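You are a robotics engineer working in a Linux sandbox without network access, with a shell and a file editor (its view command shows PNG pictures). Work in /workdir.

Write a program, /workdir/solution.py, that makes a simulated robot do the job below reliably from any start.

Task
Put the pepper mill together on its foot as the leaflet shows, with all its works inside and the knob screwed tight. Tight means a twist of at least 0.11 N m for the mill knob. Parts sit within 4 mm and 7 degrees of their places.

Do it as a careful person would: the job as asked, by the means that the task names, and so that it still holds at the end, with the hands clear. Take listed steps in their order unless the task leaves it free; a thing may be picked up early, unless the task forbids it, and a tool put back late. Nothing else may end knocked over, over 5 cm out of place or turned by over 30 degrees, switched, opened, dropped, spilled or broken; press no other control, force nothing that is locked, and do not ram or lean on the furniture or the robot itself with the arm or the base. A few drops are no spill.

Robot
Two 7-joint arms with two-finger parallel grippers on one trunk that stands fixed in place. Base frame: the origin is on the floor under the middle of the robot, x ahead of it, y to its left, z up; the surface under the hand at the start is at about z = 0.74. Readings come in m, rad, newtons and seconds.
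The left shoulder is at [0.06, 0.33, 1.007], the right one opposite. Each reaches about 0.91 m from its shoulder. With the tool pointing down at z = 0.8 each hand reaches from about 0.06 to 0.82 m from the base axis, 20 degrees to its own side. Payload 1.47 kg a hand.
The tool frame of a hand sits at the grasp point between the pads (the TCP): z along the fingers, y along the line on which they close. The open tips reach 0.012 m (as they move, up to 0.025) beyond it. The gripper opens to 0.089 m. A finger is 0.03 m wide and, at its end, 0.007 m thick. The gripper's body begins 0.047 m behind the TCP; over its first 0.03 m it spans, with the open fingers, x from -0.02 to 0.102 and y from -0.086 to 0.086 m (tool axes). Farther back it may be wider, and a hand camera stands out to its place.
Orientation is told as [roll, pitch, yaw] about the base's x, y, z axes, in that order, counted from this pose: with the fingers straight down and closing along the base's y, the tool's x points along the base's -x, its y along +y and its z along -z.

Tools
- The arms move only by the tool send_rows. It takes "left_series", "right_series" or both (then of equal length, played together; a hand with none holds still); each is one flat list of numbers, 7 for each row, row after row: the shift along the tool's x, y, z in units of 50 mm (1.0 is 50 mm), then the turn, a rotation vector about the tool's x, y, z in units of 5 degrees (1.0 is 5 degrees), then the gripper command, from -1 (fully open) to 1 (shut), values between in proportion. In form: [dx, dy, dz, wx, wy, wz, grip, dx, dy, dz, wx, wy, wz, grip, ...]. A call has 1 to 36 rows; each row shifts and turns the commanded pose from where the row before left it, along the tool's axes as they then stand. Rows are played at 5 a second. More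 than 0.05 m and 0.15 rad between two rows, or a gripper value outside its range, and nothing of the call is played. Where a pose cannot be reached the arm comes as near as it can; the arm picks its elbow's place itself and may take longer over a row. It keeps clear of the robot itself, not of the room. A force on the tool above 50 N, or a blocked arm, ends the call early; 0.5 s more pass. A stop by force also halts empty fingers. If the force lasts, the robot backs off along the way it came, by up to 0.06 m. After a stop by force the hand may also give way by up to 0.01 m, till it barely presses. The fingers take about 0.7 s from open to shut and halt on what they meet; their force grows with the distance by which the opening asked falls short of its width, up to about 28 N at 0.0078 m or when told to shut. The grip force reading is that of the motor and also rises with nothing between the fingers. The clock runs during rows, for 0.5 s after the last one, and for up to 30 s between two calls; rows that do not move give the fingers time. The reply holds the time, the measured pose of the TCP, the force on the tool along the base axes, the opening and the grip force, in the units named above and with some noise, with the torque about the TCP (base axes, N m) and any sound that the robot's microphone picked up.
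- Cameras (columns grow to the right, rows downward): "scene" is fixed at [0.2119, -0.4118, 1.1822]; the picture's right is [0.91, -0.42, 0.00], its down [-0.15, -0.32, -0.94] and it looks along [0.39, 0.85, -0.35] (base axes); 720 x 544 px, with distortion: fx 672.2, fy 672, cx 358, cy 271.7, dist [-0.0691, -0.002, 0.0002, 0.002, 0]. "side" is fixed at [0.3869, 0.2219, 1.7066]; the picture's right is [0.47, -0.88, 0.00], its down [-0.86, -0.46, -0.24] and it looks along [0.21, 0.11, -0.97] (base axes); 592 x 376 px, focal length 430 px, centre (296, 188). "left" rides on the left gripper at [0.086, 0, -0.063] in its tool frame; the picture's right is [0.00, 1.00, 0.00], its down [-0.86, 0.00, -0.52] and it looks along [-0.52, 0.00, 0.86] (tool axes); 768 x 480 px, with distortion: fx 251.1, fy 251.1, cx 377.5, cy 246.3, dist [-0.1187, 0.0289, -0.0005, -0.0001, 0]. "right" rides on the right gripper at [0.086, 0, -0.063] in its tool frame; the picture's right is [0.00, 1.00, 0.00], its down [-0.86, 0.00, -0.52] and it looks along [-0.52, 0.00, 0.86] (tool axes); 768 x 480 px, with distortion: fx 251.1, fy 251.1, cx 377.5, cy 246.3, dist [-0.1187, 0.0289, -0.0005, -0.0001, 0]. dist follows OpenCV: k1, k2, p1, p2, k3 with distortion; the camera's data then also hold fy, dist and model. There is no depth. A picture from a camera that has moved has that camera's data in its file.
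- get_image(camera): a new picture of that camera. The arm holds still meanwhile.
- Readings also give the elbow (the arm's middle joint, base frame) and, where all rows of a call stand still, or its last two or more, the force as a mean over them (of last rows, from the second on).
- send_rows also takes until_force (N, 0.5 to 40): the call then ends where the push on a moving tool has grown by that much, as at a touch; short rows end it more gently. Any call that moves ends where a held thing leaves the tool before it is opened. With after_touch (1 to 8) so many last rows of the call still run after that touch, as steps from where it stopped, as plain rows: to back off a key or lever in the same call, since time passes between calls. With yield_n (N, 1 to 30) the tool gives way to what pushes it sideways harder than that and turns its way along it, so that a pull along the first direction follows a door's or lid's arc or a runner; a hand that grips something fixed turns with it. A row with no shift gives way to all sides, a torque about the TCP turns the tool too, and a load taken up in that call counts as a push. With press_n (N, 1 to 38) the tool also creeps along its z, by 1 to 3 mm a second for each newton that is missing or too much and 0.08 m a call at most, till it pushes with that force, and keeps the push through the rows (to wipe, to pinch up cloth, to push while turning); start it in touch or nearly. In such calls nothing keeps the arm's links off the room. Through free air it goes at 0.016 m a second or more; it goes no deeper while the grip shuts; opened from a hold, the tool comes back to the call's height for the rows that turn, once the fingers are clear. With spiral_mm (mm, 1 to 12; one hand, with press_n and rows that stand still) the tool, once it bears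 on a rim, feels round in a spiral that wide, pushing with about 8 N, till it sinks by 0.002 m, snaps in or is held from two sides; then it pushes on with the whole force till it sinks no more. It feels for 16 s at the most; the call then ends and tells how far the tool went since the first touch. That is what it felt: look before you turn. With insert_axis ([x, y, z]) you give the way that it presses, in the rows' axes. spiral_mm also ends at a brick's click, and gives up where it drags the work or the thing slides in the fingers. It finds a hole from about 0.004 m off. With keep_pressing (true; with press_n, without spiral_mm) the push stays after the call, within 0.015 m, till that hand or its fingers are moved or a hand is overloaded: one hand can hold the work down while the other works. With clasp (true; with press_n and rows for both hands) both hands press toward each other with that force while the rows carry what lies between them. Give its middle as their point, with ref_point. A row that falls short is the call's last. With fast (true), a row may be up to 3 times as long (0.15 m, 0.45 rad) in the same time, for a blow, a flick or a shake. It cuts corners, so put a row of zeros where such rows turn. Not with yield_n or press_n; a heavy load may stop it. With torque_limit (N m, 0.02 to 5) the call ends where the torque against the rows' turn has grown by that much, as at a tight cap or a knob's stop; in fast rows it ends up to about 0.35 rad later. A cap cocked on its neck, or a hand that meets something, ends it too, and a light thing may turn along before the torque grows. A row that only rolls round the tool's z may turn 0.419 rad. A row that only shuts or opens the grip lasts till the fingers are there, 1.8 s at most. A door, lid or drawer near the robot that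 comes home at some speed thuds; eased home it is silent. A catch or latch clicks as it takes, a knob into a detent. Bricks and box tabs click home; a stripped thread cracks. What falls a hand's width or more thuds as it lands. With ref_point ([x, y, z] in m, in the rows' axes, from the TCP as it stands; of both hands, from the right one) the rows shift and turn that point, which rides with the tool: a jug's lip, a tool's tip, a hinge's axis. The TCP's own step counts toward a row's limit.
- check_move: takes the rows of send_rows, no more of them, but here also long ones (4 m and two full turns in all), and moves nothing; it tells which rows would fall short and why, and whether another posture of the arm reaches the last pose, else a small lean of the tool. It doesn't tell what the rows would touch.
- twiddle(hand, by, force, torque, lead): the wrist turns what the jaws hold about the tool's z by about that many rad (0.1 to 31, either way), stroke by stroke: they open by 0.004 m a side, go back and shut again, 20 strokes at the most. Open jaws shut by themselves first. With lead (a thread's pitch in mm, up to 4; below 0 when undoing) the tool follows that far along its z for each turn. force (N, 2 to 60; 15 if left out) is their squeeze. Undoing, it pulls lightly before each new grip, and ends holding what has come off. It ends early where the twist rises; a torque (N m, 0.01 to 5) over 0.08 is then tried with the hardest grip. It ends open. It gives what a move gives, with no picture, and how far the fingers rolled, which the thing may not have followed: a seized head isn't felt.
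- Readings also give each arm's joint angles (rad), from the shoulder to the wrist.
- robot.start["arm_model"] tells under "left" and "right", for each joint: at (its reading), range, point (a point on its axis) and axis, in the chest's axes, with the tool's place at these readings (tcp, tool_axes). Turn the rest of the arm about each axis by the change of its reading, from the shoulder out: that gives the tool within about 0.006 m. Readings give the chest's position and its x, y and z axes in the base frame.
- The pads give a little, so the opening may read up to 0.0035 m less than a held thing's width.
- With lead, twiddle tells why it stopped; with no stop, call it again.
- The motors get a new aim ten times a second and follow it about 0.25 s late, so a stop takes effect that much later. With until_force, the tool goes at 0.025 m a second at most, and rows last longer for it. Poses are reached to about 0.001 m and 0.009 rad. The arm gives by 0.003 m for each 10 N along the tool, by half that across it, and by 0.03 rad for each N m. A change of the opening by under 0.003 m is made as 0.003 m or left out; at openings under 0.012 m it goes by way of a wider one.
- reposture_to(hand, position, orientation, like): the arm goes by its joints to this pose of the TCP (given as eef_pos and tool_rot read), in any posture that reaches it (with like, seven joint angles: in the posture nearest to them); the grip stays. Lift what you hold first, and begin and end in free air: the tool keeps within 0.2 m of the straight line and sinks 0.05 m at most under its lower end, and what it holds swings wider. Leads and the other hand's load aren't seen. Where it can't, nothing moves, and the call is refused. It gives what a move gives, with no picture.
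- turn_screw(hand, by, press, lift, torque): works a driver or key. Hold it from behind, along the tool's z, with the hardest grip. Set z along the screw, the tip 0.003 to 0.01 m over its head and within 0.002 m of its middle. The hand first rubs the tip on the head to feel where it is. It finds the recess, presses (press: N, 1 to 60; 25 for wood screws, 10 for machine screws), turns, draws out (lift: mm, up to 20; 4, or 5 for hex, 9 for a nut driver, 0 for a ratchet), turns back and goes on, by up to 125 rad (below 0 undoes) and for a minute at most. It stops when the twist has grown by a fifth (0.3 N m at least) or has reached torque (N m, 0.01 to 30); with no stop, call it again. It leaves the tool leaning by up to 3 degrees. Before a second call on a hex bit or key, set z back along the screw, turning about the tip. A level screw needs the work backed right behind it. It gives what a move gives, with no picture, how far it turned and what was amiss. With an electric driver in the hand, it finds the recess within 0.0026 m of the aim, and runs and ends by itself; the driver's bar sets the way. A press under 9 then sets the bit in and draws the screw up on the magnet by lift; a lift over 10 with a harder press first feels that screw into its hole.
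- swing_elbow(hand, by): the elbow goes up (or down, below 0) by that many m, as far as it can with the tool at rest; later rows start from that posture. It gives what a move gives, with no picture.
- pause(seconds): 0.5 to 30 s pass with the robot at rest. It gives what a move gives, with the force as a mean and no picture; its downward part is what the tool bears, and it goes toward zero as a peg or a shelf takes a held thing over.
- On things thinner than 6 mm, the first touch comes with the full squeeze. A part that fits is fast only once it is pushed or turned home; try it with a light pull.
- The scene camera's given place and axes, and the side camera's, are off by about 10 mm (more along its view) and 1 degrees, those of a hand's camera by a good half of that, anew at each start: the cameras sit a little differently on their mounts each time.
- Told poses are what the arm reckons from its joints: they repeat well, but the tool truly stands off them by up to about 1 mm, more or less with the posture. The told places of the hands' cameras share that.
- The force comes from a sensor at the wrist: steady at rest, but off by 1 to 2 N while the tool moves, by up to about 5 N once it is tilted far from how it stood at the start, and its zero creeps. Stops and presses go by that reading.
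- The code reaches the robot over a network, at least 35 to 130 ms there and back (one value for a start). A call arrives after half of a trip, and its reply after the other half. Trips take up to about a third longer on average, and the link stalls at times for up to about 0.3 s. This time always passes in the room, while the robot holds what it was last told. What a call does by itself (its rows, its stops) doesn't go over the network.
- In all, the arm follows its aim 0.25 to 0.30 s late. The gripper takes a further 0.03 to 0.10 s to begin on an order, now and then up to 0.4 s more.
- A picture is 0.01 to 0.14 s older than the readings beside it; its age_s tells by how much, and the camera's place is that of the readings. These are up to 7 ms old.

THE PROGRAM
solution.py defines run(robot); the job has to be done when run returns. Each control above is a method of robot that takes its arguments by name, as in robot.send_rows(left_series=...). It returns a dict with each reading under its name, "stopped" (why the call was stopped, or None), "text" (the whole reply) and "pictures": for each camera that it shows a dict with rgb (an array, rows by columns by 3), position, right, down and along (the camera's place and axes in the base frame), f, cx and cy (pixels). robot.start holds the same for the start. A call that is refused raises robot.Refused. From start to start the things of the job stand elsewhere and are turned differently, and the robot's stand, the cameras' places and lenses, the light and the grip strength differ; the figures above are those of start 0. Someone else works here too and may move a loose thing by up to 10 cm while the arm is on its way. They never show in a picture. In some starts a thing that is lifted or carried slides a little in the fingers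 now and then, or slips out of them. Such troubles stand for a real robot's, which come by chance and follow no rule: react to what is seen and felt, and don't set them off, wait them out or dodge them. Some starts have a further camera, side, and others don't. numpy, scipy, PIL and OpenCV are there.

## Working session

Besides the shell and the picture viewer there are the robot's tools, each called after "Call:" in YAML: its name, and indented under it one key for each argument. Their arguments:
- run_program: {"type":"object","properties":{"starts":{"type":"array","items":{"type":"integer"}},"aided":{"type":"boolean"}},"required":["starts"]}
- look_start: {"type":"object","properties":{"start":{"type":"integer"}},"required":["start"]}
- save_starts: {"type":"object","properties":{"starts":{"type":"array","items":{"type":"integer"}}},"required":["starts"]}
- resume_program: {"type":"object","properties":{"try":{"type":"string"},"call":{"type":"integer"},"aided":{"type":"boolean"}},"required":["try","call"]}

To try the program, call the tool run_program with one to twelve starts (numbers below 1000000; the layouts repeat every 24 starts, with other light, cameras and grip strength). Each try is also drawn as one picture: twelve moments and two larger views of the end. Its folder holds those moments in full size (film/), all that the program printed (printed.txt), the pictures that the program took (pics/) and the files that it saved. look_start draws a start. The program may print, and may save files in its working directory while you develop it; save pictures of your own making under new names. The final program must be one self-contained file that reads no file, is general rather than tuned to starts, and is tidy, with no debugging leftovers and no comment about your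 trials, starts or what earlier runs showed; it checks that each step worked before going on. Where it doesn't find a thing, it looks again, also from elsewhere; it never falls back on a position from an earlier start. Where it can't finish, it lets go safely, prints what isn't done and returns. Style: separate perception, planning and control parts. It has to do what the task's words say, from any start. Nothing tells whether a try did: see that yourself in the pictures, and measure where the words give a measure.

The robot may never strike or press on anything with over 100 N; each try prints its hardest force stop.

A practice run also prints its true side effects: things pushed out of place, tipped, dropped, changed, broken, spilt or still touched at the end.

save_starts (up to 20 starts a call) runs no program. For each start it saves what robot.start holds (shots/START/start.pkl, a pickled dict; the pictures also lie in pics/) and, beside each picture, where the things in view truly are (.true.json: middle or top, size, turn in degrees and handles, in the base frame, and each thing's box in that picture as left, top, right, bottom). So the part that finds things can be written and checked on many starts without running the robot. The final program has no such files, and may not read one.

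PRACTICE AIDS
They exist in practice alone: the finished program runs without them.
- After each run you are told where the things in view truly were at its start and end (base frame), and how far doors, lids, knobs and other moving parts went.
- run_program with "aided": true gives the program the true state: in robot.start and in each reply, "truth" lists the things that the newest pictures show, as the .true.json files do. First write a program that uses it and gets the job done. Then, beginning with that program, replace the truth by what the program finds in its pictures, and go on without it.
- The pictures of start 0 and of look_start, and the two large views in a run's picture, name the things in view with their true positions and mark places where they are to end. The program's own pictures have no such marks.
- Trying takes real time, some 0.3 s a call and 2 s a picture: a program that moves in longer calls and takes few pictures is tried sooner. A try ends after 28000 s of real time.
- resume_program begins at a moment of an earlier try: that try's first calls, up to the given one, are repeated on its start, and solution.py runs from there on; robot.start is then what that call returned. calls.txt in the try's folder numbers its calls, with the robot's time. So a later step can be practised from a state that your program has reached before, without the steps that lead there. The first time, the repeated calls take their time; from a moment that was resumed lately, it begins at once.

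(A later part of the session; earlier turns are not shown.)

```bash
cd /workdir; cat dev/src/10_perception.py
```

```text
# ======================================================================================
# Perception
# ======================================================================================

LEAST_LIKENESS, CLEAR_LIKENESS = 0.2, 0.45


def sample(image, pixels):
    """An image's values at (column, row) places; zero outside of it."""
    flat = np.reshape(pixels, (-1, 2)).astype(np.float32)
    grid = np.vstack([flat, np.zeros((1024 - len(flat) % 1024, 2), np.float32)]).reshape(-1, 1024, 2)
    values = cv2.remap(image, grid, None, cv2.INTER_LINEAR).reshape(-1, *image.shape[2:])
    return values[:len(flat)].reshape(np.shape(pixels)[:-1] + image.shape[2:])


def chroma(tones):
    return tones - tones.mean(-1, keepdims=True)


class Setting:
    """What all pictures share: how the camera truly sits on its mount, and the bench's height and tint."""

    def __init__(self):
        self.mount, self.bench, self.tint = np.zeros(6), 0.74, None


class View:
    """A picture from the hand's camera, with the place of the hand that took it."""

    def __init__(self, picture, setting, tcp, tool, gap):
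        self.rgb, self.setting, self.tcp, self.tool, self.gap = picture['rgb'], setting, tcp, tool, gap
        self.told_eye = np.array(picture['position'], float)
        self.told_axes = Rotation.from_matrix(np.array([picture[k] for k in ('right', 'down', 'along')]).T).as_matrix()
        self.lens = np.array([[picture['f'], 0, picture['cx']],
                              [0, picture.get('fy', picture['f']), picture['cy']], [0, 0, 1]])
        self.distortion = np.array(picture.get('dist', np.zeros(5)), float)
        self.remount(setting.mount)

    def remount(self, mount):
        self.eye = self.told_eye + self.told_axes @ mount[:3]
        self.axes = self.told_axes @ turn(mount[3:])
        self.__dict__.pop('clear', None)

    def project(self, points):
        local = (points - self.eye) @ self.axes
        x, y = np.moveaxis(local[..., :2] / np.maximum(local[..., 2:], 1e-6), -1, 0)
        k1, k2, p1, p2, k3 = self.distortion
        square = np.minimum(x * x + y * y, 4.0)
        gain = 1 + square * (k1 + square * (k2 + square * k3))
        bent = np.stack([x * gain + 2 * p1 * x * y + p2 * (square + 2 * x * x),
                         y * gain + 2 * p2 * x * y + p1 * (square + 2 * y * y)], -1)
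        return np.clip(bent * self.lens.diagonal()[:2] + self.lens[:2, 2], -9999, 9999)

    def onto_level(self, pixels, height):
        """Where the rays through pixels meet a level plane."""
        flat = cv2.undistortPointsIter(np.reshape(pixels, (-1, 1, 2)).astype(float), self.lens, self.distortion,
                                       None, None, (cv2.TERM_CRITERIA_COUNT, 20, 0))[:, 0]
        rays = np.c_[flat, np.ones(len(flat))] @ self.axes.T
        return self.eye + rays * (height - self.eye[2]) / np.minimum(rays[:, 2:], -1e-6)

    @cached_property
    def clear(self):
        """1 where the picture shows the room, 0 on its rim and where the hand is in the way."""
        mask = np.zeros(self.rgb.shape[:2], np.float32)
        mask[4:-4, 4:-4] = 1
        inner, tip = self.gap / 2, fingertip(self.gap)
        boxes = [((-0.015, 0.015), (inner, inner + 0.008), (-0.05, tip)),
                 ((-0.015, 0.015), (inner, inner + 0.016), (-0.05, tip - 0.01)),
                 ((-0.018, 0.018), (inner, inner + 0.044), (-0.07, tip - 0.04)),
                 ((-0.024, 0.024), (0, 0.06), (-0.07, -0.045))]
        for box, side in itertools.product(boxes, (-1, 1)):
            corners = np.array(list(itertools.product(*box))) * [1, side, 1] @ self.tool.T + self.tcp
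            cv2.fillConvexPoly(mask, cv2.convexHull(self.project(corners).round().astype(np.int32)), 0)
        return cv2.erode(mask, np.ones((7, 7)))

    def shows(self, points, others=()):
        seen = sample(self.clear, self.project(points)) > 0.5
        for other in others:
            seen[seen] = ~other.hides(points[seen], self.eye)
        return seen

    @cached_property
    def tone(self):
        return np.log(cv2.GaussianBlur(self.rgb.astype(np.float32), (0, 0), 0.7) + 12)

    @cached_property
    def gradients(self):
        across, down = (cv2.Sobel(self.tone, cv2.CV_32F, *order, scale=1 / 8) for order in ((1, 0), (0, 1)))
        return np.dstack([(across * across).mean(2), (across * down).mean(2), (down * down).mean(2)])

    @cached_property
    def bare(self):
        """1 where the picture shows bare bench: its tint, and no edge."""
        tinted = np.linalg.norm(chroma(cv2.GaussianBlur(self.tone, (0, 0), 0.8)) - self.setting.tint, axis=2) < 0.035
        smooth = cv2.GaussianBlur(self.gradients[..., 0] + self.gradients[..., 2], (0, 0), 0.8) < 0.04 ** 2
        return (tinted & smooth).astype(np.float32)

    @cached_property
    def bench_tone(self):
        bare = self.tone[::4, ::4][self.bare[::4, ::4] > 0]
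        return self.setting.tint + np.median(bare if len(bare) else self.tone)

    def edge(self, pixels, normals):
        """Strength of the edges at pixels, as far as they run across the given normals."""
        xx, xy, yy = np.moveaxis(sample(self.gradients, pixels), -1, 0)
        x, y = np.moveaxis(normals, -1, 0)
        return np.sqrt(np.maximum((x * x - y * y) * (xx - yy) + 4 * x * y * xy, 0))


def outline(view, body, others=()):
    """The visible edges of a body: their points, their pixels and their normals in the picture."""
    spacing = 2 * np.linalg.norm(body.middle - view.eye) / view.lens[0, 0]
    points, tangents = body.shape.contour((view.eye - body.base) @ body.axes, spacing)
    points, tangents = points @ body.axes.T + body.base, tangents @ body.axes.T
    seen = view.shows(points, (body, *others))
    points, tangents = points[seen], tangents[seen]
    pixels = view.project(points)
    return points, pixels, unit((view.project(points + 1e-4 * tangents) - pixels)[:, ::-1] * [1, -1])


def pixel_shifts(view, body, points, moves):
    """How far each of a body's points goes in the picture with each of the moves."""
    flow = moves[:, None, :3] + np.cross(moves[:, None, 3:], points - body.middle)
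    return (view.project(points + 0.01 * flow) - view.project(points)) / 0.01


def nearest_edges(view, pixels, normals, width):
    """The distance along each normal to the picture's edge, and how distinct that edge is."""
    steps = np.arange(-3, 3.01, 0.25)
    strength = view.edge(pixels[:, None] + normals[:, None] * steps[:, None], normals[:, None])
    strength = ndimage.gaussian_filter1d(strength, 1.2, axis=1, mode='nearest')
    inner = strength[:, 1:-1]
    peak = (inner > strength[:, :-2]) & (inner >= strength[:, 2:])
    best, rows = (inner * peak * np.exp(-0.5 * (steps[1:-1] / width) ** 2)).argmax(1), np.arange(len(pixels))
    low, top, high = (strength[rows, best + k] for k in range(3))
    vertex = np.clip((low - high) / np.minimum(2 * (low - 2 * top + high), -1e-9), -0.5, 0.5)
    return steps[best + 1] + 0.25 * vertex, peak[rows, best] * top ** 2 / (top ** 2 + 0.025 ** 2)


def align(views, body, moves, others=()):
    """Moves a body by up to each of the twists until its outline lies on the pictures' edges.

    Returns the body and the share of its outline that the pictures bear out.
    """
    moves = np.array(moves, float)
    traces = [(view, *outline(view, body, others)) for view in views]
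    traces = [(view, pixels, normals, pixel_shifts(view, body, points, moves))
              for view, points, pixels, normals in traces if len(points) >= 12]
    if not traces:
        return body, 0.0
    travel = np.max([np.linalg.norm(shifts, axis=2).mean(1) for *_, shifts in traces], 0)
    travel *= min(1, (3000 / np.prod(2 * travel + 2)) ** (1 / len(moves)))
    grid = np.array(list(itertools.product(*[np.linspace(-1, 1, 2 * int(count) + 3) for count in travel])))
    score = np.zeros(len(grid))
    for view, pixels, normals, shifts in traces:
        some = np.linspace(0, len(pixels) - 1, min(len(pixels), 150)).astype(int)
        strength = view.edge(pixels[some] + np.tensordot(grid, shifts[:, some], 1), normals[some])
        score += (strength / (strength + 0.05)).sum(1)
    total = grid[np.argmax(score)]
    body = body.moved(total @ moves)
    for width in (1.5, 1.0, 0.8):
        terms = []
        for view, *_ in traces:
            points, pixels, normals = outline(view, body, others)
            terms.append(np.vstack([*nearest_edges(view, pixels, normals, width),
                                    (pixel_shifts(view, body, points, moves) * normals).sum(2)]))
        terms, step = np.hstack(terms), np.zeros(len(moves))
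        gaps, weights, slopes = terms[0], terms[1], terms[2:]
        for _ in range(4):
            trust = weights * np.exp(-0.5 * ((gaps - step @ slopes) / width) ** 2)
            doubt = 1 + 0.3 * trust.sum() / len(traces)
            step = np.linalg.solve(slopes * trust @ slopes.T + doubt * np.eye(len(moves)),
                                   slopes * trust @ gaps - doubt * total)
        total, body = total + step, body.moved(step @ moves)
    return body, float(trust.sum() / max(len(trust), 12))


def slides(reach, *directions):
    return [np.r_[reach * np.asarray(direction), 0, 0, 0] for direction in directions or np.eye(3)[:2]]


def swings(angle, *axes):
    return [np.r_[0, 0, 0, angle * axis] for axis in axes]


def skin(view, body, others=()):
    """The pixels of the body's visible surface, and how much of the picture each stands for."""
    points, normals = body.shape.surface
    points = points @ body.axes.T + body.base
    facing = (normals @ body.axes.T * unit(view.eye - points)).sum(1)
    seen = facing > 0.1
    seen[seen] = view.shows(points[seen], (body, *others))
    return view.project(points[seen]), facing[seen]


def colour_of(views, body, others=()):
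    """A body's mean tone, counted from the bench's, and the share of it that isn't bare bench."""
    total, weight = np.zeros(4), 1e-9
    for view in views:
        pixels, weights = skin(view, body, others)
        total += weights @ np.c_[sample(view.tone, pixels) - view.bench_tone, 1 - sample(view.bare, pixels)]
        weight += weights.sum()
    return total[:3] / weight, total[3] / weight


def bench_grid(cell):
    """The middles of level cells over all of the bench that the arms reach."""
    x, y = np.meshgrid(*(np.arange(low, high, cell) for low, high in BENCH_SPAN), indexing='ij')
    return np.stack([x, y, 0 * x], -1)


def bench_tint(views):
    points = bench_grid(0.01).reshape(-1, 3) + views[0].setting.bench * UP
    below = [points[np.linalg.norm(points - view.eye, axis=1) < 0.4] for view in views]
    tones = [sample(view.tone, view.project(near[view.shows(near)])) for view, near in zip(views, below)]
    return np.median(chroma(np.vstack(tones)), 0)


def heaps(views):
    """Where something stands on the bench: the middle and radius of each round patch that no view shows bare."""
    cell = 1.5 * MM
    points = bench_grid(cell) + (views[0].setting.bench + 5 * MM) * UP
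    seen, bare = np.zeros((2, *points.shape[:2]))
    for view in views:
        pixels = view.project(points)
        clear = sample(view.clear, pixels) * (np.linalg.norm(points - view.eye, axis=2) < 0.5)
        seen, bare = seen + clear, bare + clear * sample(view.bare, pixels)
    open_bench = bare > np.maximum(0.25 * seen, 0.5)
    labels, _ = ndimage.label(open_bench)
    open_bench &= np.bincount(labels.ravel())[labels] * cell ** 2 > 0.04 ** 2
    depth = ndimage.gaussian_filter(ndimage.distance_transform_edt(~open_bench) * cell, 1)
    peaks = (depth == ndimage.maximum_filter(depth, 13)) & (depth > 3 * MM) & (depth < 0.04) & (seen > 0.5)
    found = []
    for point, radius in sorted(zip(points[peaks], depth[peaks]), key=lambda heap: -heap[1]):
        if all(np.linalg.norm(point - other) > other_radius for other, other_radius in found):
            found.append((point, radius))
    return found


def colour_misfit(part, colour):
    """0 for a colour that is just the part's, 1 for one that is as far off as light can make it."""
    if part.colour is None:
        return 0.0
    offset = colour - part.colour
    spread = 0.05 + 0.15 * np.linalg.norm(chroma(np.array(part.colour)))
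    return (offset.mean() / 0.45) ** 2 + (np.linalg.norm(chroma(offset)) / spread) ** 2


def judged(views, part, body, moves, others=()):
    """A body aligned with the pictures, and how much it then looks like the part, at best 1."""
    body, support = align(views, body, moves, others)
    colour, filled = colour_of(views, body, others)
    return body, support * filled - 0.2 * colour_misfit(part, colour)


def resting(shape, point, bench, axis=UP):
    """A body that rests on the bench, over or under a point."""
    body = Body(shape, point, axis)
    return body.shifted((bench - body.lowest) * UP)


def nearest_views(views, point):
    showing = [view for view in views if view.shows(point[None])[0] and np.linalg.norm(view.eye - point) < 0.5]
    return sorted(showing, key=lambda view: np.linalg.norm(view.eye - point))[:4]


def find_standing(views, parts, places):
    """For each part that stands on one of the heaps: its body and its likeness. No two get the same heap."""
    likeness, bodies = np.zeros((len(places), len(parts))), {}
    for row, (point, radius) in enumerate(places):
        near = nearest_views(views, point)
        for column, part in enumerate(parts):
            body = resting(part.shape, point, views[0].setting.bench)
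            sized = abs(radius - part.shape.radius - 1.5 * MM) < 4.5 * MM
            if near and sized and colour_misfit(part, colour_of(near, body)[0]) < 3:
                bodies[row, column], likeness[row, column] = judged(
                    near, part, body, slides(3 * MM + part.shape.height / 12))
    pairs = zip(*linear_sum_assignment(np.maximum(likeness, 0), maximize=True))
    return {parts[column]: (bodies[row, column], likeness[row, column])
            for row, column in pairs if likeness[row, column] > LEAST_LIKENESS}


def find_fallen(views, part, point, others):
    """Bodies near a point, upside down or on their sides, each with its likeness to the part."""
    near, bench, shape = nearest_views(views, point), views[0].setting.bench, part.shape
    reach = 4 * MM + 0.2 * max(shape.radius, shape.height)
    axes = [*heading(np.arange(0, 180 if part.reversible else 360, 15) * DEG), *[-UP] * (not part.reversible)]
    guesses = [resting(shape, point, bench, axis) for axis in axes]
    if not near or colour_misfit(part, colour_of(near, guesses[0], others)[0]) > 4:
        return []
    rough = [judged(near, part, guess, slides(reach), others) for guess in guesses]
    found = []
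    for body, likeness in sorted(rough, key=lambda pair: -pair[1])[:5]:
        for angle in (20 * DEG, 8 * DEG) * body.lying:
            moves = slides(2 * MM) + swings(8 * DEG, UP) + swings(angle, unit(np.cross(UP, body.axis)))
            body, likeness = judged(near, part, body, moves, others)
            body = resting(shape, body.middle, bench, body.axis)
        found.append((body, likeness))
    return found


def calibrate(views, setting):
    """Finds the bench's tint and height and the camera's true mount from the parts in several views."""
    setting.tint = bench_tint(views)
    parts = [part for part in PARTS if part not in (FOOT, KNOB)]
    seen = [(view, part, body) for view in views
            for part, (body, _) in find_standing([view], parts, heaps([view])).items()]
    parts = [part for part in parts if sum(part is other for _, other, _ in seen) >= 2]
    seen = [(view, parts.index(part), body.middle) for view, part, body in seen if part in parts]
    if len(seen) < 12:
        raise Trouble('too few parts are in sight to check the camera on')
    places = [np.median([middle[:2] for _, other, middle in seen if other == index], 0) for index in range(len(parts))]
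    sightings = [(view, index, view.project(middle)) for view, index, middle in seen]
    guess, bench = np.r_[setting.mount, setting.bench, np.ravel(places)], setting.bench

    def middle_of(index, values):
        return np.r_[values[7 + 2 * index:9 + 2 * index], values[6] + parts[index].shape.height / 2]

    def errors(values):
        for view in views:
            view.remount(values[:6])
        misses = [view.project(middle_of(index, values)) - pixel for view, index, pixel in sightings]
        return np.r_[np.ravel(misses), (values[6] - bench) / 0.003, values[:6] / 0.05]

    for scale in (3.0, 0.8, 0.4):
        guess = least_squares(errors, guess, loss='cauchy', f_scale=scale, x_scale=MM).x
        miss = np.median(np.abs(errors(guess)))
        if scale == 3.0:
            continue
        setting.mount, setting.bench, sightings = guess[:6], guess[6], []
        for view, (index, part) in itertools.product(views, enumerate(parts)):
            body = Body(part.shape, middle_of(index, guess))
            if nearest_views([view], body.middle):
                body, likeness = judged([view], part, body, slides(2 * MM))
                if likeness > 0.4:
                    sightings.append((view, index, view.project(body.middle)))
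    if miss > 0.6:
        raise Trouble('the pictures of the bench do not agree with each other')


def bench_relief(views, bodies):
    """Which cells are bench, and how high things other than the given bodies may stand on each."""
    points = bench_grid(CELL) + (views[0].setting.bench + CELL / 2) * UP
    levels = np.arange(0, 0.33, CELL)
    free = np.zeros((len(levels), *points.shape[:2]), bool)
    for view in views:
        lit = np.abs(view.tone.mean(2) - view.bench_tone.mean()) < 0.6
        labels, _ = ndimage.label(ndimage.binary_opening((view.bare * view.clear > 0) & lit, iterations=2))
        wide = (labels > 0) & (np.bincount(labels.ravel())[labels] > 3000)
        wide = ndimage.binary_dilation(wide, iterations=2).astype(np.float32)
        for layer, level in zip(free, levels):
            layer |= sample(wide, view.project(points + level * UP)) > 0.5
    heights = np.cumprod(~free, 0).sum(0) * CELL
    labels, _ = ndimage.label(free[0])
    cells = np.argwhere(labels == np.argmax(np.bincount(labels[labels > 0])))
    top = cv2.fillConvexPoly(np.zeros(heights.shape, np.uint8), cv2.convexHull(cells[:, ::-1].astype(np.int32)), 1) > 0
    heights[points[..., 0] < np.median(points[top.argmax(0), 0, 0][top.any(0)]) + 0.025] = 0
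    for body in bodies:
        heights[np.linalg.norm((points - body.middle)[..., :2], axis=2) < body.spread + 14 * MM] = 0
    return top, ndimage.grey_opening(heights, 2)
```

```bash
cd /workdir; cat dev/src/15_scene.py dev/src/20_planning.py
```

```text
class Scene:
    """Where the parts are believed to be. The body under FOOT is the mill as far as it is built."""

    def __init__(self):
        self.setting, self.fitted, self.bodies = Setting(), [], {}

    @property
    def foot_base(self):
        return self.bodies[FOOT].base

    def others(self, *parts):
        return [body for part, body in self.bodies.items() if part not in parts]

    def figure(self, part):
        """What to look for: a mill that has parts on it is of no one colour."""
        return replace(FOOT, shape=mill_shape(self.fitted), colour=None) if part is FOOT and self.fitted else part

    def add_to_mill(self, part):
        self.fitted.append(part)
        self.bodies.pop(part, None)
        shape = mill_shape(self.fitted)
        self.bodies[FOOT] = Body(shape, self.foot_base + shape.height / 2 * UP)

    def on_shaft(self, part):
        return part is not FOOT and np.hypot(*(self.bodies[part].middle - self.foot_base)[:2]) < FOOT.shape.radius

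    def find_all(self, views, held=None, suspect=None):
        """Finds anew all loose parts and the mill, and returns those that it misses.

        The suspect, and any part that does not clearly stand, is also looked for as if it had fallen.
        """
        if self.setting.tint is None:
            calibrate(views, self.setting)
        wanted = {self.figure(part): part for part in PARTS if part not in (*self.fitted, held)}
        places = heaps(views)
        found = {wanted[figure]: pair for figure, pair in find_standing(views, list(wanted), places).items()}
        doubted = [part for part in wanted.values()
                   if part is suspect or part not in found or found[part][1] < CLEAR_LIKENESS]
        for part in doubted:
            others = [body for other, (body, _) in found.items() if other not in doubted]
            choices = [found[part]] if part in found else []
            for point, _ in places:
                if all(np.hypot(*(point - body.middle)[:2]) > body.shape.radius for body in others):
                    choices += [(body, likeness - 0.03) for body, likeness in find_fallen(views, part, point, others)]
            if part is suspect and part is not FOOT and FOOT in found:
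                body, likeness = self.find_on_shaft(nearest_views(views, found[FOOT][0].middle), part, found[FOOT][0])
                choices.append((body, likeness - 0.1))
            best = max(choices, key=lambda pair: pair[1], default=(None, 0))
            if best[1] > LEAST_LIKENESS:
                found[part] = best
        self.bodies = {part: body for part, (body, _) in found.items()}
        return [part for part in wanted.values() if part not in self.bodies]

    def find_on_shaft(self, views, part, mill):
        """A part's body on the mill's shaft, on its seat or anywhere over it, and its likeness."""
        guesses = [Body(part.shape, mill.base + (height + part.shape.height / 2) * UP)
                   for height in np.arange(part.seat, min(part.seat + 0.032, SHAFT_TOP + 2 * MM), 4 * MM)]
        return max((judged(views, part, guess, slides(2 * MM, *np.eye(3)), [mill]) for guess in guesses),
                   key=lambda pair: pair[1])

    def locate(self, part, view, hiding=()):
        """Measures a part again, near to where it should be.

        Its height is measured too, because the arm tells its own a little differently in each posture.
        """
        others, body = [*self.others(part), *hiding], self.bodies[part]
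        moves = slides(4 * MM) + slides(2 * MM, UP) + swings(10 * DEG, UP) * body.lying
        if not self.on_shaft(part):
            body, _ = align([view], resting(body.shape, body.middle, self.setting.bench, body.axis), slides(12 * MM), others)
        body, support = align([view], body, moves, others)
        if support < 0.31 or colour_misfit(self.figure(part), colour_of([view], body, others)[0]) > 5:
            raise Trouble(f'the {part.name} is not where it was')
        self.bodies[part] = body
        return body

    def locate_held(self, view, load):
        """A held body in the tool's frame, corrected if it has slid down between the fingers."""
        body = load.carried(view.tcp, view.tool)
        (kept, likeness), (slid, better) = (align([view], body, slides(reach, UP), self.others()) for reach in (MM, 8 * MM))
        return (slid if better > likeness + 0.05 else kept).in_tool(view.tcp, view.tool)

# ======================================================================================
# Planning
# ======================================================================================

LEAST_CLEARANCE = 4 * MM
JAW_ROOM = 16 * MM
ANY_LEAN = (0, SLANT, 20 * DEG, -20 * DEG, -40 * DEG)
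RIGHTING_LEANS = np.array([-62, -50, -35, -20, 0, 15, 28, 40]) * DEG
FIRST_TURN = 280 * DEG
# Where to try a part that does not slide on at once, from where it was aimed.
PROBES = np.vstack([np.zeros(3), 2.2 * MM * heading(np.arange(6) * 60 * DEG)])
# Spheres that cover the forearm: how far back from the wrist, how far to the side, and the radius.
FOREARM = ((0.27, 0, 0.068), (0.21, 0, 0.066), (0.15, 0, 0.058), (0.10, 0.025, 0.058), (0.05, 0.04, 0.058),
           (0, 0.04, 0.058))


class Kinematics:
    """Foresees an arm's joints along paths, many at a time."""

    def __init__(self, start, side):
        model, chest = start['arm_model'][side], np.array(start['chest axes']).T
        self.rest, self.limits = np.array(model['at']), np.array(model['range'])
        self.points = np.array(model['point']) @ chest.T + start['chest position']
        self.directions = unit(np.array(model['axis']) @ chest.T)
        self.tcp = chest @ model['tcp'] + start['chest position']
        self.tool = Rotation.from_matrix(chest @ np.array(model['tool_axes']).T).as_matrix()
        self.crosses = np.cross(np.eye(3), self.directions[:, None])
        self.shoulder = self.points[0]

    def chain(self, joints):
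        """A point on each joint's axis and its direction, the TCP and the tool's axes."""
        spin, shift = np.tile(np.eye(3), (len(joints), 1, 1)), np.zeros((len(joints), 3))
        points, directions = np.empty((2, len(joints), 7, 3))
        for index, cross in enumerate(self.crosses):
            points[:, index], directions[:, index] = spin @ self.points[index] + shift, spin @ self.directions[index]
            angle = (joints[:, index] - self.rest[index])[:, None, None]
            spin = spin @ (np.eye(3) + np.sin(angle) * cross + (1 - np.cos(angle)) * (cross @ cross))
            shift = points[:, index] - spin @ self.points[index]
        return points, directions, spin @ self.tcp + shift, spin @ self.tool

    def towards(self, joints, poses):
        """The least change of the joints that brings the tool to poses nearby, and how far it misses them."""
        wanted = tool_axes(poses)
        for _ in range(3):
            points, directions, tcp, axes = self.chain(joints)
            error = np.c_[poses[:, :3] - tcp, 0.15 * np.cross(axes, wanted, axis=1).sum(2)]
            slopes = np.concatenate([np.cross(directions, tcp[:, None] - points), 0.3 * directions], 2)
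            pull = np.linalg.solve(slopes.transpose(0, 2, 1) @ slopes + 2e-4 * np.eye(6), error[..., None])
            joints = np.clip(joints + (slopes @ pull)[..., 0], *self.limits.T)
        return joints, np.linalg.norm(error, axis=1)

    def follow(self, joints, paths):
        """For each pose of each path: the joints, how far they are from any limit, and spheres that cover the arm."""
        joints, track, misses = np.broadcast_to(joints, (len(paths), 7)), [], []
        for poses in paths.transpose(1, 0, 2):
            joints, miss = self.towards(joints, poses)
            track.append(joints)
            misses.append(miss)
        track, misses = np.stack(track, 1), np.stack(misses, 1)
        to_limit = np.minimum(track - self.limits[:, 0], self.limits[:, 1] - track).min(2) - 0.05
        ease = np.min([to_limit, track[..., 3] - 0.55, np.abs(track[..., 5]) - 0.25, 1 - misses / 0.002], 0)
        points, directions, _, _ = self.chain(track.reshape(-1, 7))
        elbow, wrist, forearm, across = points[:, 3], points[:, 5], directions[:, 4], directions[:, 5]
        forearm = forearm * np.sign((forearm * (wrist - elbow)).sum(1, keepdims=True))
        covers = [(elbow, 0.08), (wrist, 0.058), (points[:, 6], 0.05), ((wrist + points[:, 6]) / 2, 0.055)]
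        covers += [(wrist - back * forearm - side * across, radius) for back, side, radius in FOREARM]
        spheres = np.stack([np.c_[centre, np.full(len(centre), radius)] for centre, radius in covers], 1)
        return track, ease, spheres.reshape(*paths.shape[:2], -1, 4)

    def within_reach(self, poses):
        """Poses drawn level towards the shoulder where the wrist would be too far from it."""
        wrist = poses[:, :3] - 0.247 * tool_axes(poses)[:, :, 2] - self.shoulder
        far, most = np.hypot(*wrist[:, :2].T), np.sqrt(np.maximum(0.7 ** 2 - wrist[:, 2] ** 2, 0))
        return poses - np.c_[wrist[:, :2] * np.maximum(1 - most / far, 0)[:, None], np.zeros((len(poses), 3))]

    def bearing(self, point):
        return np.arctan2(*(point - self.shoulder)[1::-1])

    def yaws(self, point):
        """The yaws that the wrist allows over a point."""
        return self.bearing(point) - np.arange(5, 360, 10) * DEG


def hand_spheres(gap, held=None):
    """Spheres (x, y, z, radius) in the tool's frame that cover the hand, and those of its fingers and load."""
    hand = [(0, y, -70, 24) for y in (-28, 0, 28)] + [(0, y, z, 38) for y in (-14, 14) for z in (-110, -140)]
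    hand += [(0, 0, -180, 46), (0, 0, -220, 46), (-36, 0, -99, 26), (50, 0, -110, 9), (68, 0, -99, 9)]
    hand += [(92, y, -81, 18) for y in (-8, 8)]
    inner, tip, fingers = gap / 2 / MM, fingertip(gap) / MM, []
    for side in (-1, 1):
        hand += [(0, side * (inner + 22), -62, 20), (0, side * (inner + 10), -38, 17)]
        fingers += [(x, side * (inner + 3.5), tip - 4, 4.5) for x in (-11, -4, 4, 11)]
        fingers += [(x, side * (inner + 6), tip - z, 7) for x in (-9, 0, 9) for z in (15, 27, 39)]
    fingers = np.array(fingers) * MM
    if held:
        points = held.shape.surface[0][::12] @ held.axes.T + held.base
        fingers = np.vstack([fingers, np.c_[points, np.full(len(points), 3 * MM)]])
    return np.array(hand) * MM, fingers


def carried(spheres, poses):
    centres = spheres[:, :3] @ np.swapaxes(tool_axes(poses), -1, -2) + poses[..., None, :3]
    return np.concatenate([centres, np.broadcast_to(spheres[:, 3:], (*centres.shape[:-1], 1))], -1)


def posts(body):
    """Upright cylinders (radius, height), standing on the bench, that cover a body."""
    if not body.upright:
        return [(body.spread, 2 * (body.middle[2] - body.lowest))]
    corners = body.shape.start
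    return [corners[(corners[:, 0] > low) & (corners[:, 0] <= high)].max(0)
            for low, high in ((0, 4 * MM), (4 * MM, 18 * MM), (18 * MM, 1))
            if ((corners[:, 0] > low) & (corners[:, 0] <= high)).any()]


class Room:
    """The distance to the nearest thing on the bench, for every place over it."""

    def __init__(self, bench, top, heights):
        self.bench, self.top = bench, top
        self.cells, self.levels = bench_grid(CELL), np.arange(0, 0.45, CELL)
        self.fixed = ndimage.distance_transform_edt(self.levels >= heights[..., None]).astype(np.float32) * CELL
        self.before_edge = np.maximum(ndimage.distance_transform_edt(~top & (heights == 0)) - 0.5, 0) * CELL

    def field(self, bodies):
        distance = self.fixed.copy()
        for body in bodies:
            level = np.linalg.norm((self.cells - body.middle)[..., :2], axis=2)
            near = level < 0.16
            for radius, height in posts(body):
                distance[near] = np.minimum(distance[near], np.hypot(np.maximum(level[near] - radius, 0)[:, None],
                                                                     np.maximum(self.levels - height, 0)))
        return distance

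    def gaps(self, field, spheres):
        index = (spheres[..., :3] - self.cells[0, 0] - self.bench * UP) / CELL
        return ndimage.map_coordinates(field, np.moveaxis(index, -1, 0), order=1, mode='nearest') - spheres[..., 3]

    def clearance(self, field, spheres, fingers=None):
        """The least gap to any thing; all but the fingers also keep off the bench itself."""
        index = np.moveaxis(spheres[..., :2] - self.cells[0, 0, :2], -1, 0) / CELL
        before_edge = ndimage.map_coordinates(self.before_edge, index, order=1, mode='nearest')
        to_bench = np.hypot(before_edge, np.maximum(spheres[..., 2] - self.bench, 0)) - spheres[..., 3]
        least = np.minimum(self.gaps(field, spheres), to_bench + np.clip(to_bench, 0, 0.01)).min(-1)
        return least if fingers is None else np.minimum(least, self.gaps(field, fingers).min(-1))

    def spots(self, bodies, to_things, to_edge):
        """Places on the bench at least so far from all things and from its edge, and how much room each has."""
        space = self.field(bodies)[..., 0]
        free = (space >= to_things) & (ndimage.distance_transform_edt(self.top) * CELL >= to_edge)
        free[:, 1::2] = False
        return self.cells[free] + self.bench * UP, space[free]


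def dense(waypoints, step=0.02):
    """Poses along straight lines, close enough together to be played as rows."""
    poses = [waypoints[0][None]]
    for start, goal in zip(waypoints, waypoints[1:]):
        way = goal - start
        count = int(np.ceil(max(np.linalg.norm(way[:3]), 0.2 * np.hypot(*way[3:])) / step - 1e-9))
        poses.append(np.linspace(start, goal, max(count, 1) + 1)[1:])
    return np.vstack(poses)


def padded(paths):
    length = max(map(len, paths))
    return np.array([np.vstack([path, np.tile(path[-1], (length - len(path), 1))]) for path in paths])


@dataclass
class Goal:
    """Poses to pass at the end of a route, close to the work, and what it costs to choose them."""
    poses: list
    cost: float = 0.0
    detail: object = None


@dataclass
class Plan:
    goal: Goal
    route: np.ndarray
    cost: float


class Planner:
    """Chooses among goals, and finds a way there on which arm, hand and load touch nothing."""

    def __init__(self, kinematics, room):
        self.kinematics, self.room = kinematics, room

    def routes(self, start, end):
        yield dense([start, end])
        for height in self.room.bench + np.array([0.07, 0.13, 0.24]):
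            up, over = (np.r_[pose[:2], max(pose[2], height), pose[3:]] for pose in (start, end))
            route = dense([start, up, over, end])
            route = np.vstack([route[:1], self.kinematics.within_reach(route[1:-1]), route[-1:]])
            yield route if np.abs(np.diff(route, axis=0)).max(initial=0) < 0.1 else dense(route)

    def open_goals(self, goals, field, hand, fingers):
        """The goals at which the hand alone is clear and not far out of reach."""
        if not goals:
            return []
        poses = padded([dense(goal.poses) for goal in goals])
        clearance = self.room.clearance(field, carried(hand, poses), carried(fingers, poses)).min(1)
        flat = poses.reshape(-1, 5)
        excess = np.abs(self.kinematics.within_reach(flat) - flat).reshape(len(goals), -1).max(1)
        return [goal for goal, free in zip(goals, (clearance > LEAST_CLEARANCE) & (excess < 0.03)) if free]

    def plan(self, pose, joints, goals, bodies, work, gap, held=None):
        """The best plan from a pose and its joint angles, or None.

        The route keeps clear of the bodies and of the work; the goal's own poses only of the bodies.
        """
        near_field, far_field = self.room.field(bodies), self.room.field([*bodies, *work])
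        hand, fingers = hand_spheres(gap, held)
        options = [(goal, route) for goal in self.open_goals(goals, near_field, hand, fingers)
                   for route in self.routes(pose, goal.poses[0])]
        plans = []
        for first in range(0, len(options), 200):
            goals, routes = zip(*options[first:first + 200])
            approach, close = padded(routes), padded([dense(goal.poses) for goal in goals])
            paths, split = np.concatenate([approach, close], 1), approach.shape[1]
            track, ease, arm = self.kinematics.follow(joints, paths)
            spheres, tips = np.concatenate([arm, carried(hand, paths)], 2), carried(fingers, paths)
            on_way = self.room.clearance(far_field, spheres[:, :split], tips[:, :split])
            at_work = self.room.clearance(near_field, spheres[:, split:], tips[:, split:]).min(1)
            leaving = np.maximum(1 - np.arange(paths.shape[1]) / 4, 0)
            on_way = (on_way + np.maximum(0.02 - on_way[:, :1], 0) * leaving[:split]).min(1)
            ease = (ease + np.maximum(0.1 - ease[:, :1], 0) * leaving).min(1)
            elbow_low = np.maximum(self.kinematics.shoulder[2] + 0.15 - arm[:, -1, 0, 2], 0)
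            costs = (np.maximum(1 - on_way / 0.03, 0) ** 2 * 4 + np.maximum(1 - at_work / 0.025, 0) ** 2 * 4
                     + np.maximum(1 - ease / 0.3, 0) ** 2 * 3 + elbow_low * 5)
            for index in np.flatnonzero((np.minimum(on_way, at_work) > LEAST_CLEARANCE) & (ease > 0)):
                cost = costs[index] + goals[index].cost + 0.01 * len(routes[index])
                plans.append(Plan(goals[index], routes[index][1:], cost))
        return min(plans, key=lambda plan: plan.cost, default=None)


def grasp_pose(part, body, lean, yaw):
    """The pose at which the fingers' lowest edge stands on the part's axis, or just under it if the part lies."""
    inward = FINGER_HALF_WIDTH / 2 if part is FOOT else FINGER_HALF_WIDTH
    point = body.base + part.grip_height * body.axis
    if not body.upright:
        point = body.base + 0.6 * part.shape.height * body.axis
        point[2] = max(point[2] - 8 * MM, body.lowest + 1.5 * MM)
    if body.lying:
        yaw += wrapped(2 * (np.arctan2(body.axis[1], body.axis[0]) - yaw)) / 2
    return pose_placing(np.array([np.sign(lean) * inward, 0, fingertip(part.grip_width)]), point, lean, yaw)


def grasp_goal(part, body, lean, yaw, cost):
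    grasp = grasp_pose(part, body, lean, yaw)
    top = 2 * body.middle[2] - body.lowest
    return Goal([shifted(grasp, up=top + 0.045 - max(body.base[2] + part.grip_height * body.upright, body.lowest)), grasp],
                cost, body)


def grasp_goals(kinematics, part, body, leans):
    """Grasps of an upright part, the first leans preferred."""
    return [grasp_goal(part, body, lean, yaw, 0.4 * rank)
            for (rank, lean), yaw in itertools.product(enumerate(leans), kinematics.yaws(body.middle))]


def righting_goals(kinematics, part, body):
    """Grasps of a fallen part, the better the more of its tilt the hand can then take out by leaning."""
    goals, yaws = [], kinematics.yaws(body.middle)
    if body.lying:
        yaws = yaws[0] - (yaws[0] - np.arctan2(body.axis[1], body.axis[0]) + np.array([0, np.pi])) % (2 * np.pi)
    for sign, lean, yaw in itertools.product((1, -1) if part.reversible else (1,), RIGHTING_LEANS, yaws):
        either = Body(body.shape, body.middle, sign * body.axis)
        needed = upright_lean(either.in_tool(np.zeros(3), tool_axes(grasp_pose(part, either, lean, yaw))))
        left = abs(needed - np.clip(needed, min(RIGHTING_LEANS), max(RIGHTING_LEANS)))
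        goals.append(grasp_goal(part, either, lean, yaw, left / (8 * DEG)))
    return goals


def upright_lean(held):
    return np.arctan2(-held.axis[0], -held.axis[2])


def upright_pose(held, base, yaw):
    """The pose at which a held body stands upright with its underside at a place."""
    return pose_placing(held.base, base, upright_lean(held), yaw)


def threading_goals(kinematics, part, held, foot_base):
    goals = []
    for yaw in kinematics.yaws(foot_base):
        over = upright_pose(held, foot_base + (SHAFT_TOP + 0.025) * UP, yaw)
        seated = upright_pose(held, foot_base + part.seat * UP, yaw)
        goals.append(Goal([shifted(over, back=0.025 * np.sin(over[3])), over, seated, withdrawn(seated)]))
    return goals


def withdrawn(pose):
    """Where the open hand goes from a part that it has set on the shaft."""
    return shifted(pose, up=0.07) if abs(pose[3]) < 15 * DEG else shifted(pose, up=0.02, back=0.06)


def setting_down_goals(kinematics, held, gap, spots):
    """Poses at which a held body, as upright as may be, or else the fingers touch the bench at one of the spots."""
    goals, needed = [], upright_lean(held)
    corners = np.array([(x, 0, fingertip(gap + JAW_ROOM) + MM) for x in (-FINGER_HALF_WIDTH, FINGER_HALF_WIDTH)])
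    leans = {float(np.clip(needed, low * DEG, high * DEG)) for low, high in ((-62, 46), (-52, 39))}
    for (rank, spot), lean in itertools.product(enumerate(spots), leans):
        for yaw in kinematics.yaws(spot)[1::3]:
            pose = pose_placing(held.middle, spot, lean, yaw)
            axes = tool_axes(pose)
            lowest = min(held.carried(pose[:3], axes).lowest, pose[2] + (corners @ axes[2]).min())
            pose = shifted(pose, up=spot[2] - lowest)
            goals.append(Goal([shifted(pose, up=0.03), pose, shifted(pose, up=0.06)],
                              0.05 * rank + abs(needed - lean) / (8 * DEG), spot))
    return goals


def holding_goals(kinematics, foot_base):
    """Poses in which the other hand takes the foot from the side, its body over the bench, its camera off the head."""
    goals = []
    for yaw in kinematics.bearing(foot_base) - np.pi + np.arange(25, 86, 6) * DEG:
        hold = shifted(np.r_[foot_base, -68 * DEG, yaw], up=29 * MM, back=-13 * MM)
        goals.append(Goal([shifted(hold, back=-0.08, up=0.04), shifted(hold, back=-0.05, up=0.01), hold]))
    return goals


def mill_site(worker, holder, pose, joints, foot, loose):
    """Where the mill should stand so that both hands reach it and it is in the way of no grasp."""
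    room = worker.room
    sites = np.vstack([foot.base, room.spots(loose.values(), 0.05, 0.052)[0]])
    from_worker, from_holder = (np.hypot(*(sites - arm.kinematics.shoulder)[:, :2].T) for arm in (worker, holder))
    cost = 0.5 * (np.arange(len(sites)) > 0) + np.linalg.norm(sites - foot.base, axis=1)
    cost[(np.abs(from_worker - 0.53) > 0.11) | (np.abs(from_holder - 0.65) > 0.12)] = np.inf
    hand, _ = hand_spheres(WIDEST_GAP)
    for index in np.flatnonzero(cost < np.inf):
        holds = np.array([goal.poses[-1] for goal in holding_goals(holder.kinematics, sites[index])])
        ways = np.clip(room.clearance(room.fixed, carried(hand, holds)) / 0.012, 0, 1).sum()
        cost[index] += 8 / ways ** 2 if ways > 2 else np.inf
    left = list(loose)
    for part in loose:
        left.remove(part)
        field, (hand, fingers) = room.field(loose[other] for other in left), hand_spheres(part.grip_width + JAW_ROOM)
        goals = worker.open_goals(grasp_goals(worker.kinematics, part, loose[part], {*part.leans, SLANT}), field, hand, fingers)
        if not goals:
            continue
        paths = padded([np.vstack([worker.kinematics.within_reach(dense([pose, goal.poses[0]])), goal.poses])
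                        for goal in goals])
        _, ease, arm = worker.kinematics.follow(joints, paths)
        spheres = np.concatenate([arm[:, -1], carried(hand, paths[:, -1])], 1)
        spheres = spheres[(ease[:, -1] > 0.05) & (room.clearance(field, spheres) > LEAST_CLEARANCE)]
        level = np.linalg.norm(spheres[None, :, :, :2] - sites[:, None, None, :2], axis=3) - FOOT.shape.radius
        gaps = np.hypot(np.maximum(level, 0), np.maximum(spheres[..., 2] - room.bench - SHAFT_TOP, 0)) - spheres[..., 3]
        cost += 4 / (1 + np.clip(gaps.min(2) / 0.03, 0, 1).sum(1)) ** 2
    order = np.argsort(cost)
    return sites[order[cost[order] < np.inf][:6]]


def knob_goals(kinematics, part, held, foot_base):
    """Like threading, at the yaws from which the wrist has room for the knob's first turn."""
    goals = []
    for yaw in kinematics.yaws(foot_base)[:5]:
        over, on = (upright_pose(held, foot_base + (SHAFT_TOP + rise) * UP, yaw) for rise in (0.025, 0))
        goals.append(Goal([over, on, upright_pose(held, foot_base + SHAFT_TOP * UP, yaw - FIRST_TURN)]))
    return goals


def tightening_goals(kinematics, foot_base):
    """Grasps of the knob that has just been started, at the yaws that leave the wrist room both ways."""
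    knob = Body(KNOB.shape, foot_base + (SHAFT_TOP - 1.5 * MM + KNOB.shape.height / 2) * UP)
    return grasp_goals(kinematics, KNOB, knob, KNOB.leans)[10:26]


def resting_places(planner, part, bodies, old):
    """Roomy places, away from an old one, from which a part can be taken the way it is needed."""
    spots, space = planner.room.spots(bodies, part.shape.radius + 0.025, part.shape.radius + 0.03)
    reach, way = (np.hypot(*(spots - point)[:, :2].T) for point in (planner.kinematics.shoulder, old.middle))
    score = np.minimum(space, 0.09) - np.maximum(np.abs(reach - 0.54) - 0.08, 0) - 0.1 * way - (way < 0.08)
    field, (hand, fingers), chosen = planner.room.field(bodies), hand_spheres(part.grip_width + JAW_ROOM), []
    for spot in spots[np.argsort(-score)[:400]]:
        if len(chosen) < 5 and all(np.linalg.norm(spot - other) > 0.03 for other in chosen):
            goals = grasp_goals(planner.kinematics, part, Body(part.shape, spot + part.shape.height / 2 * UP), part.leans)
            if len(planner.open_goals(goals, field, hand, fingers)) >= 6:
                chosen.append(spot)
    return chosen
```

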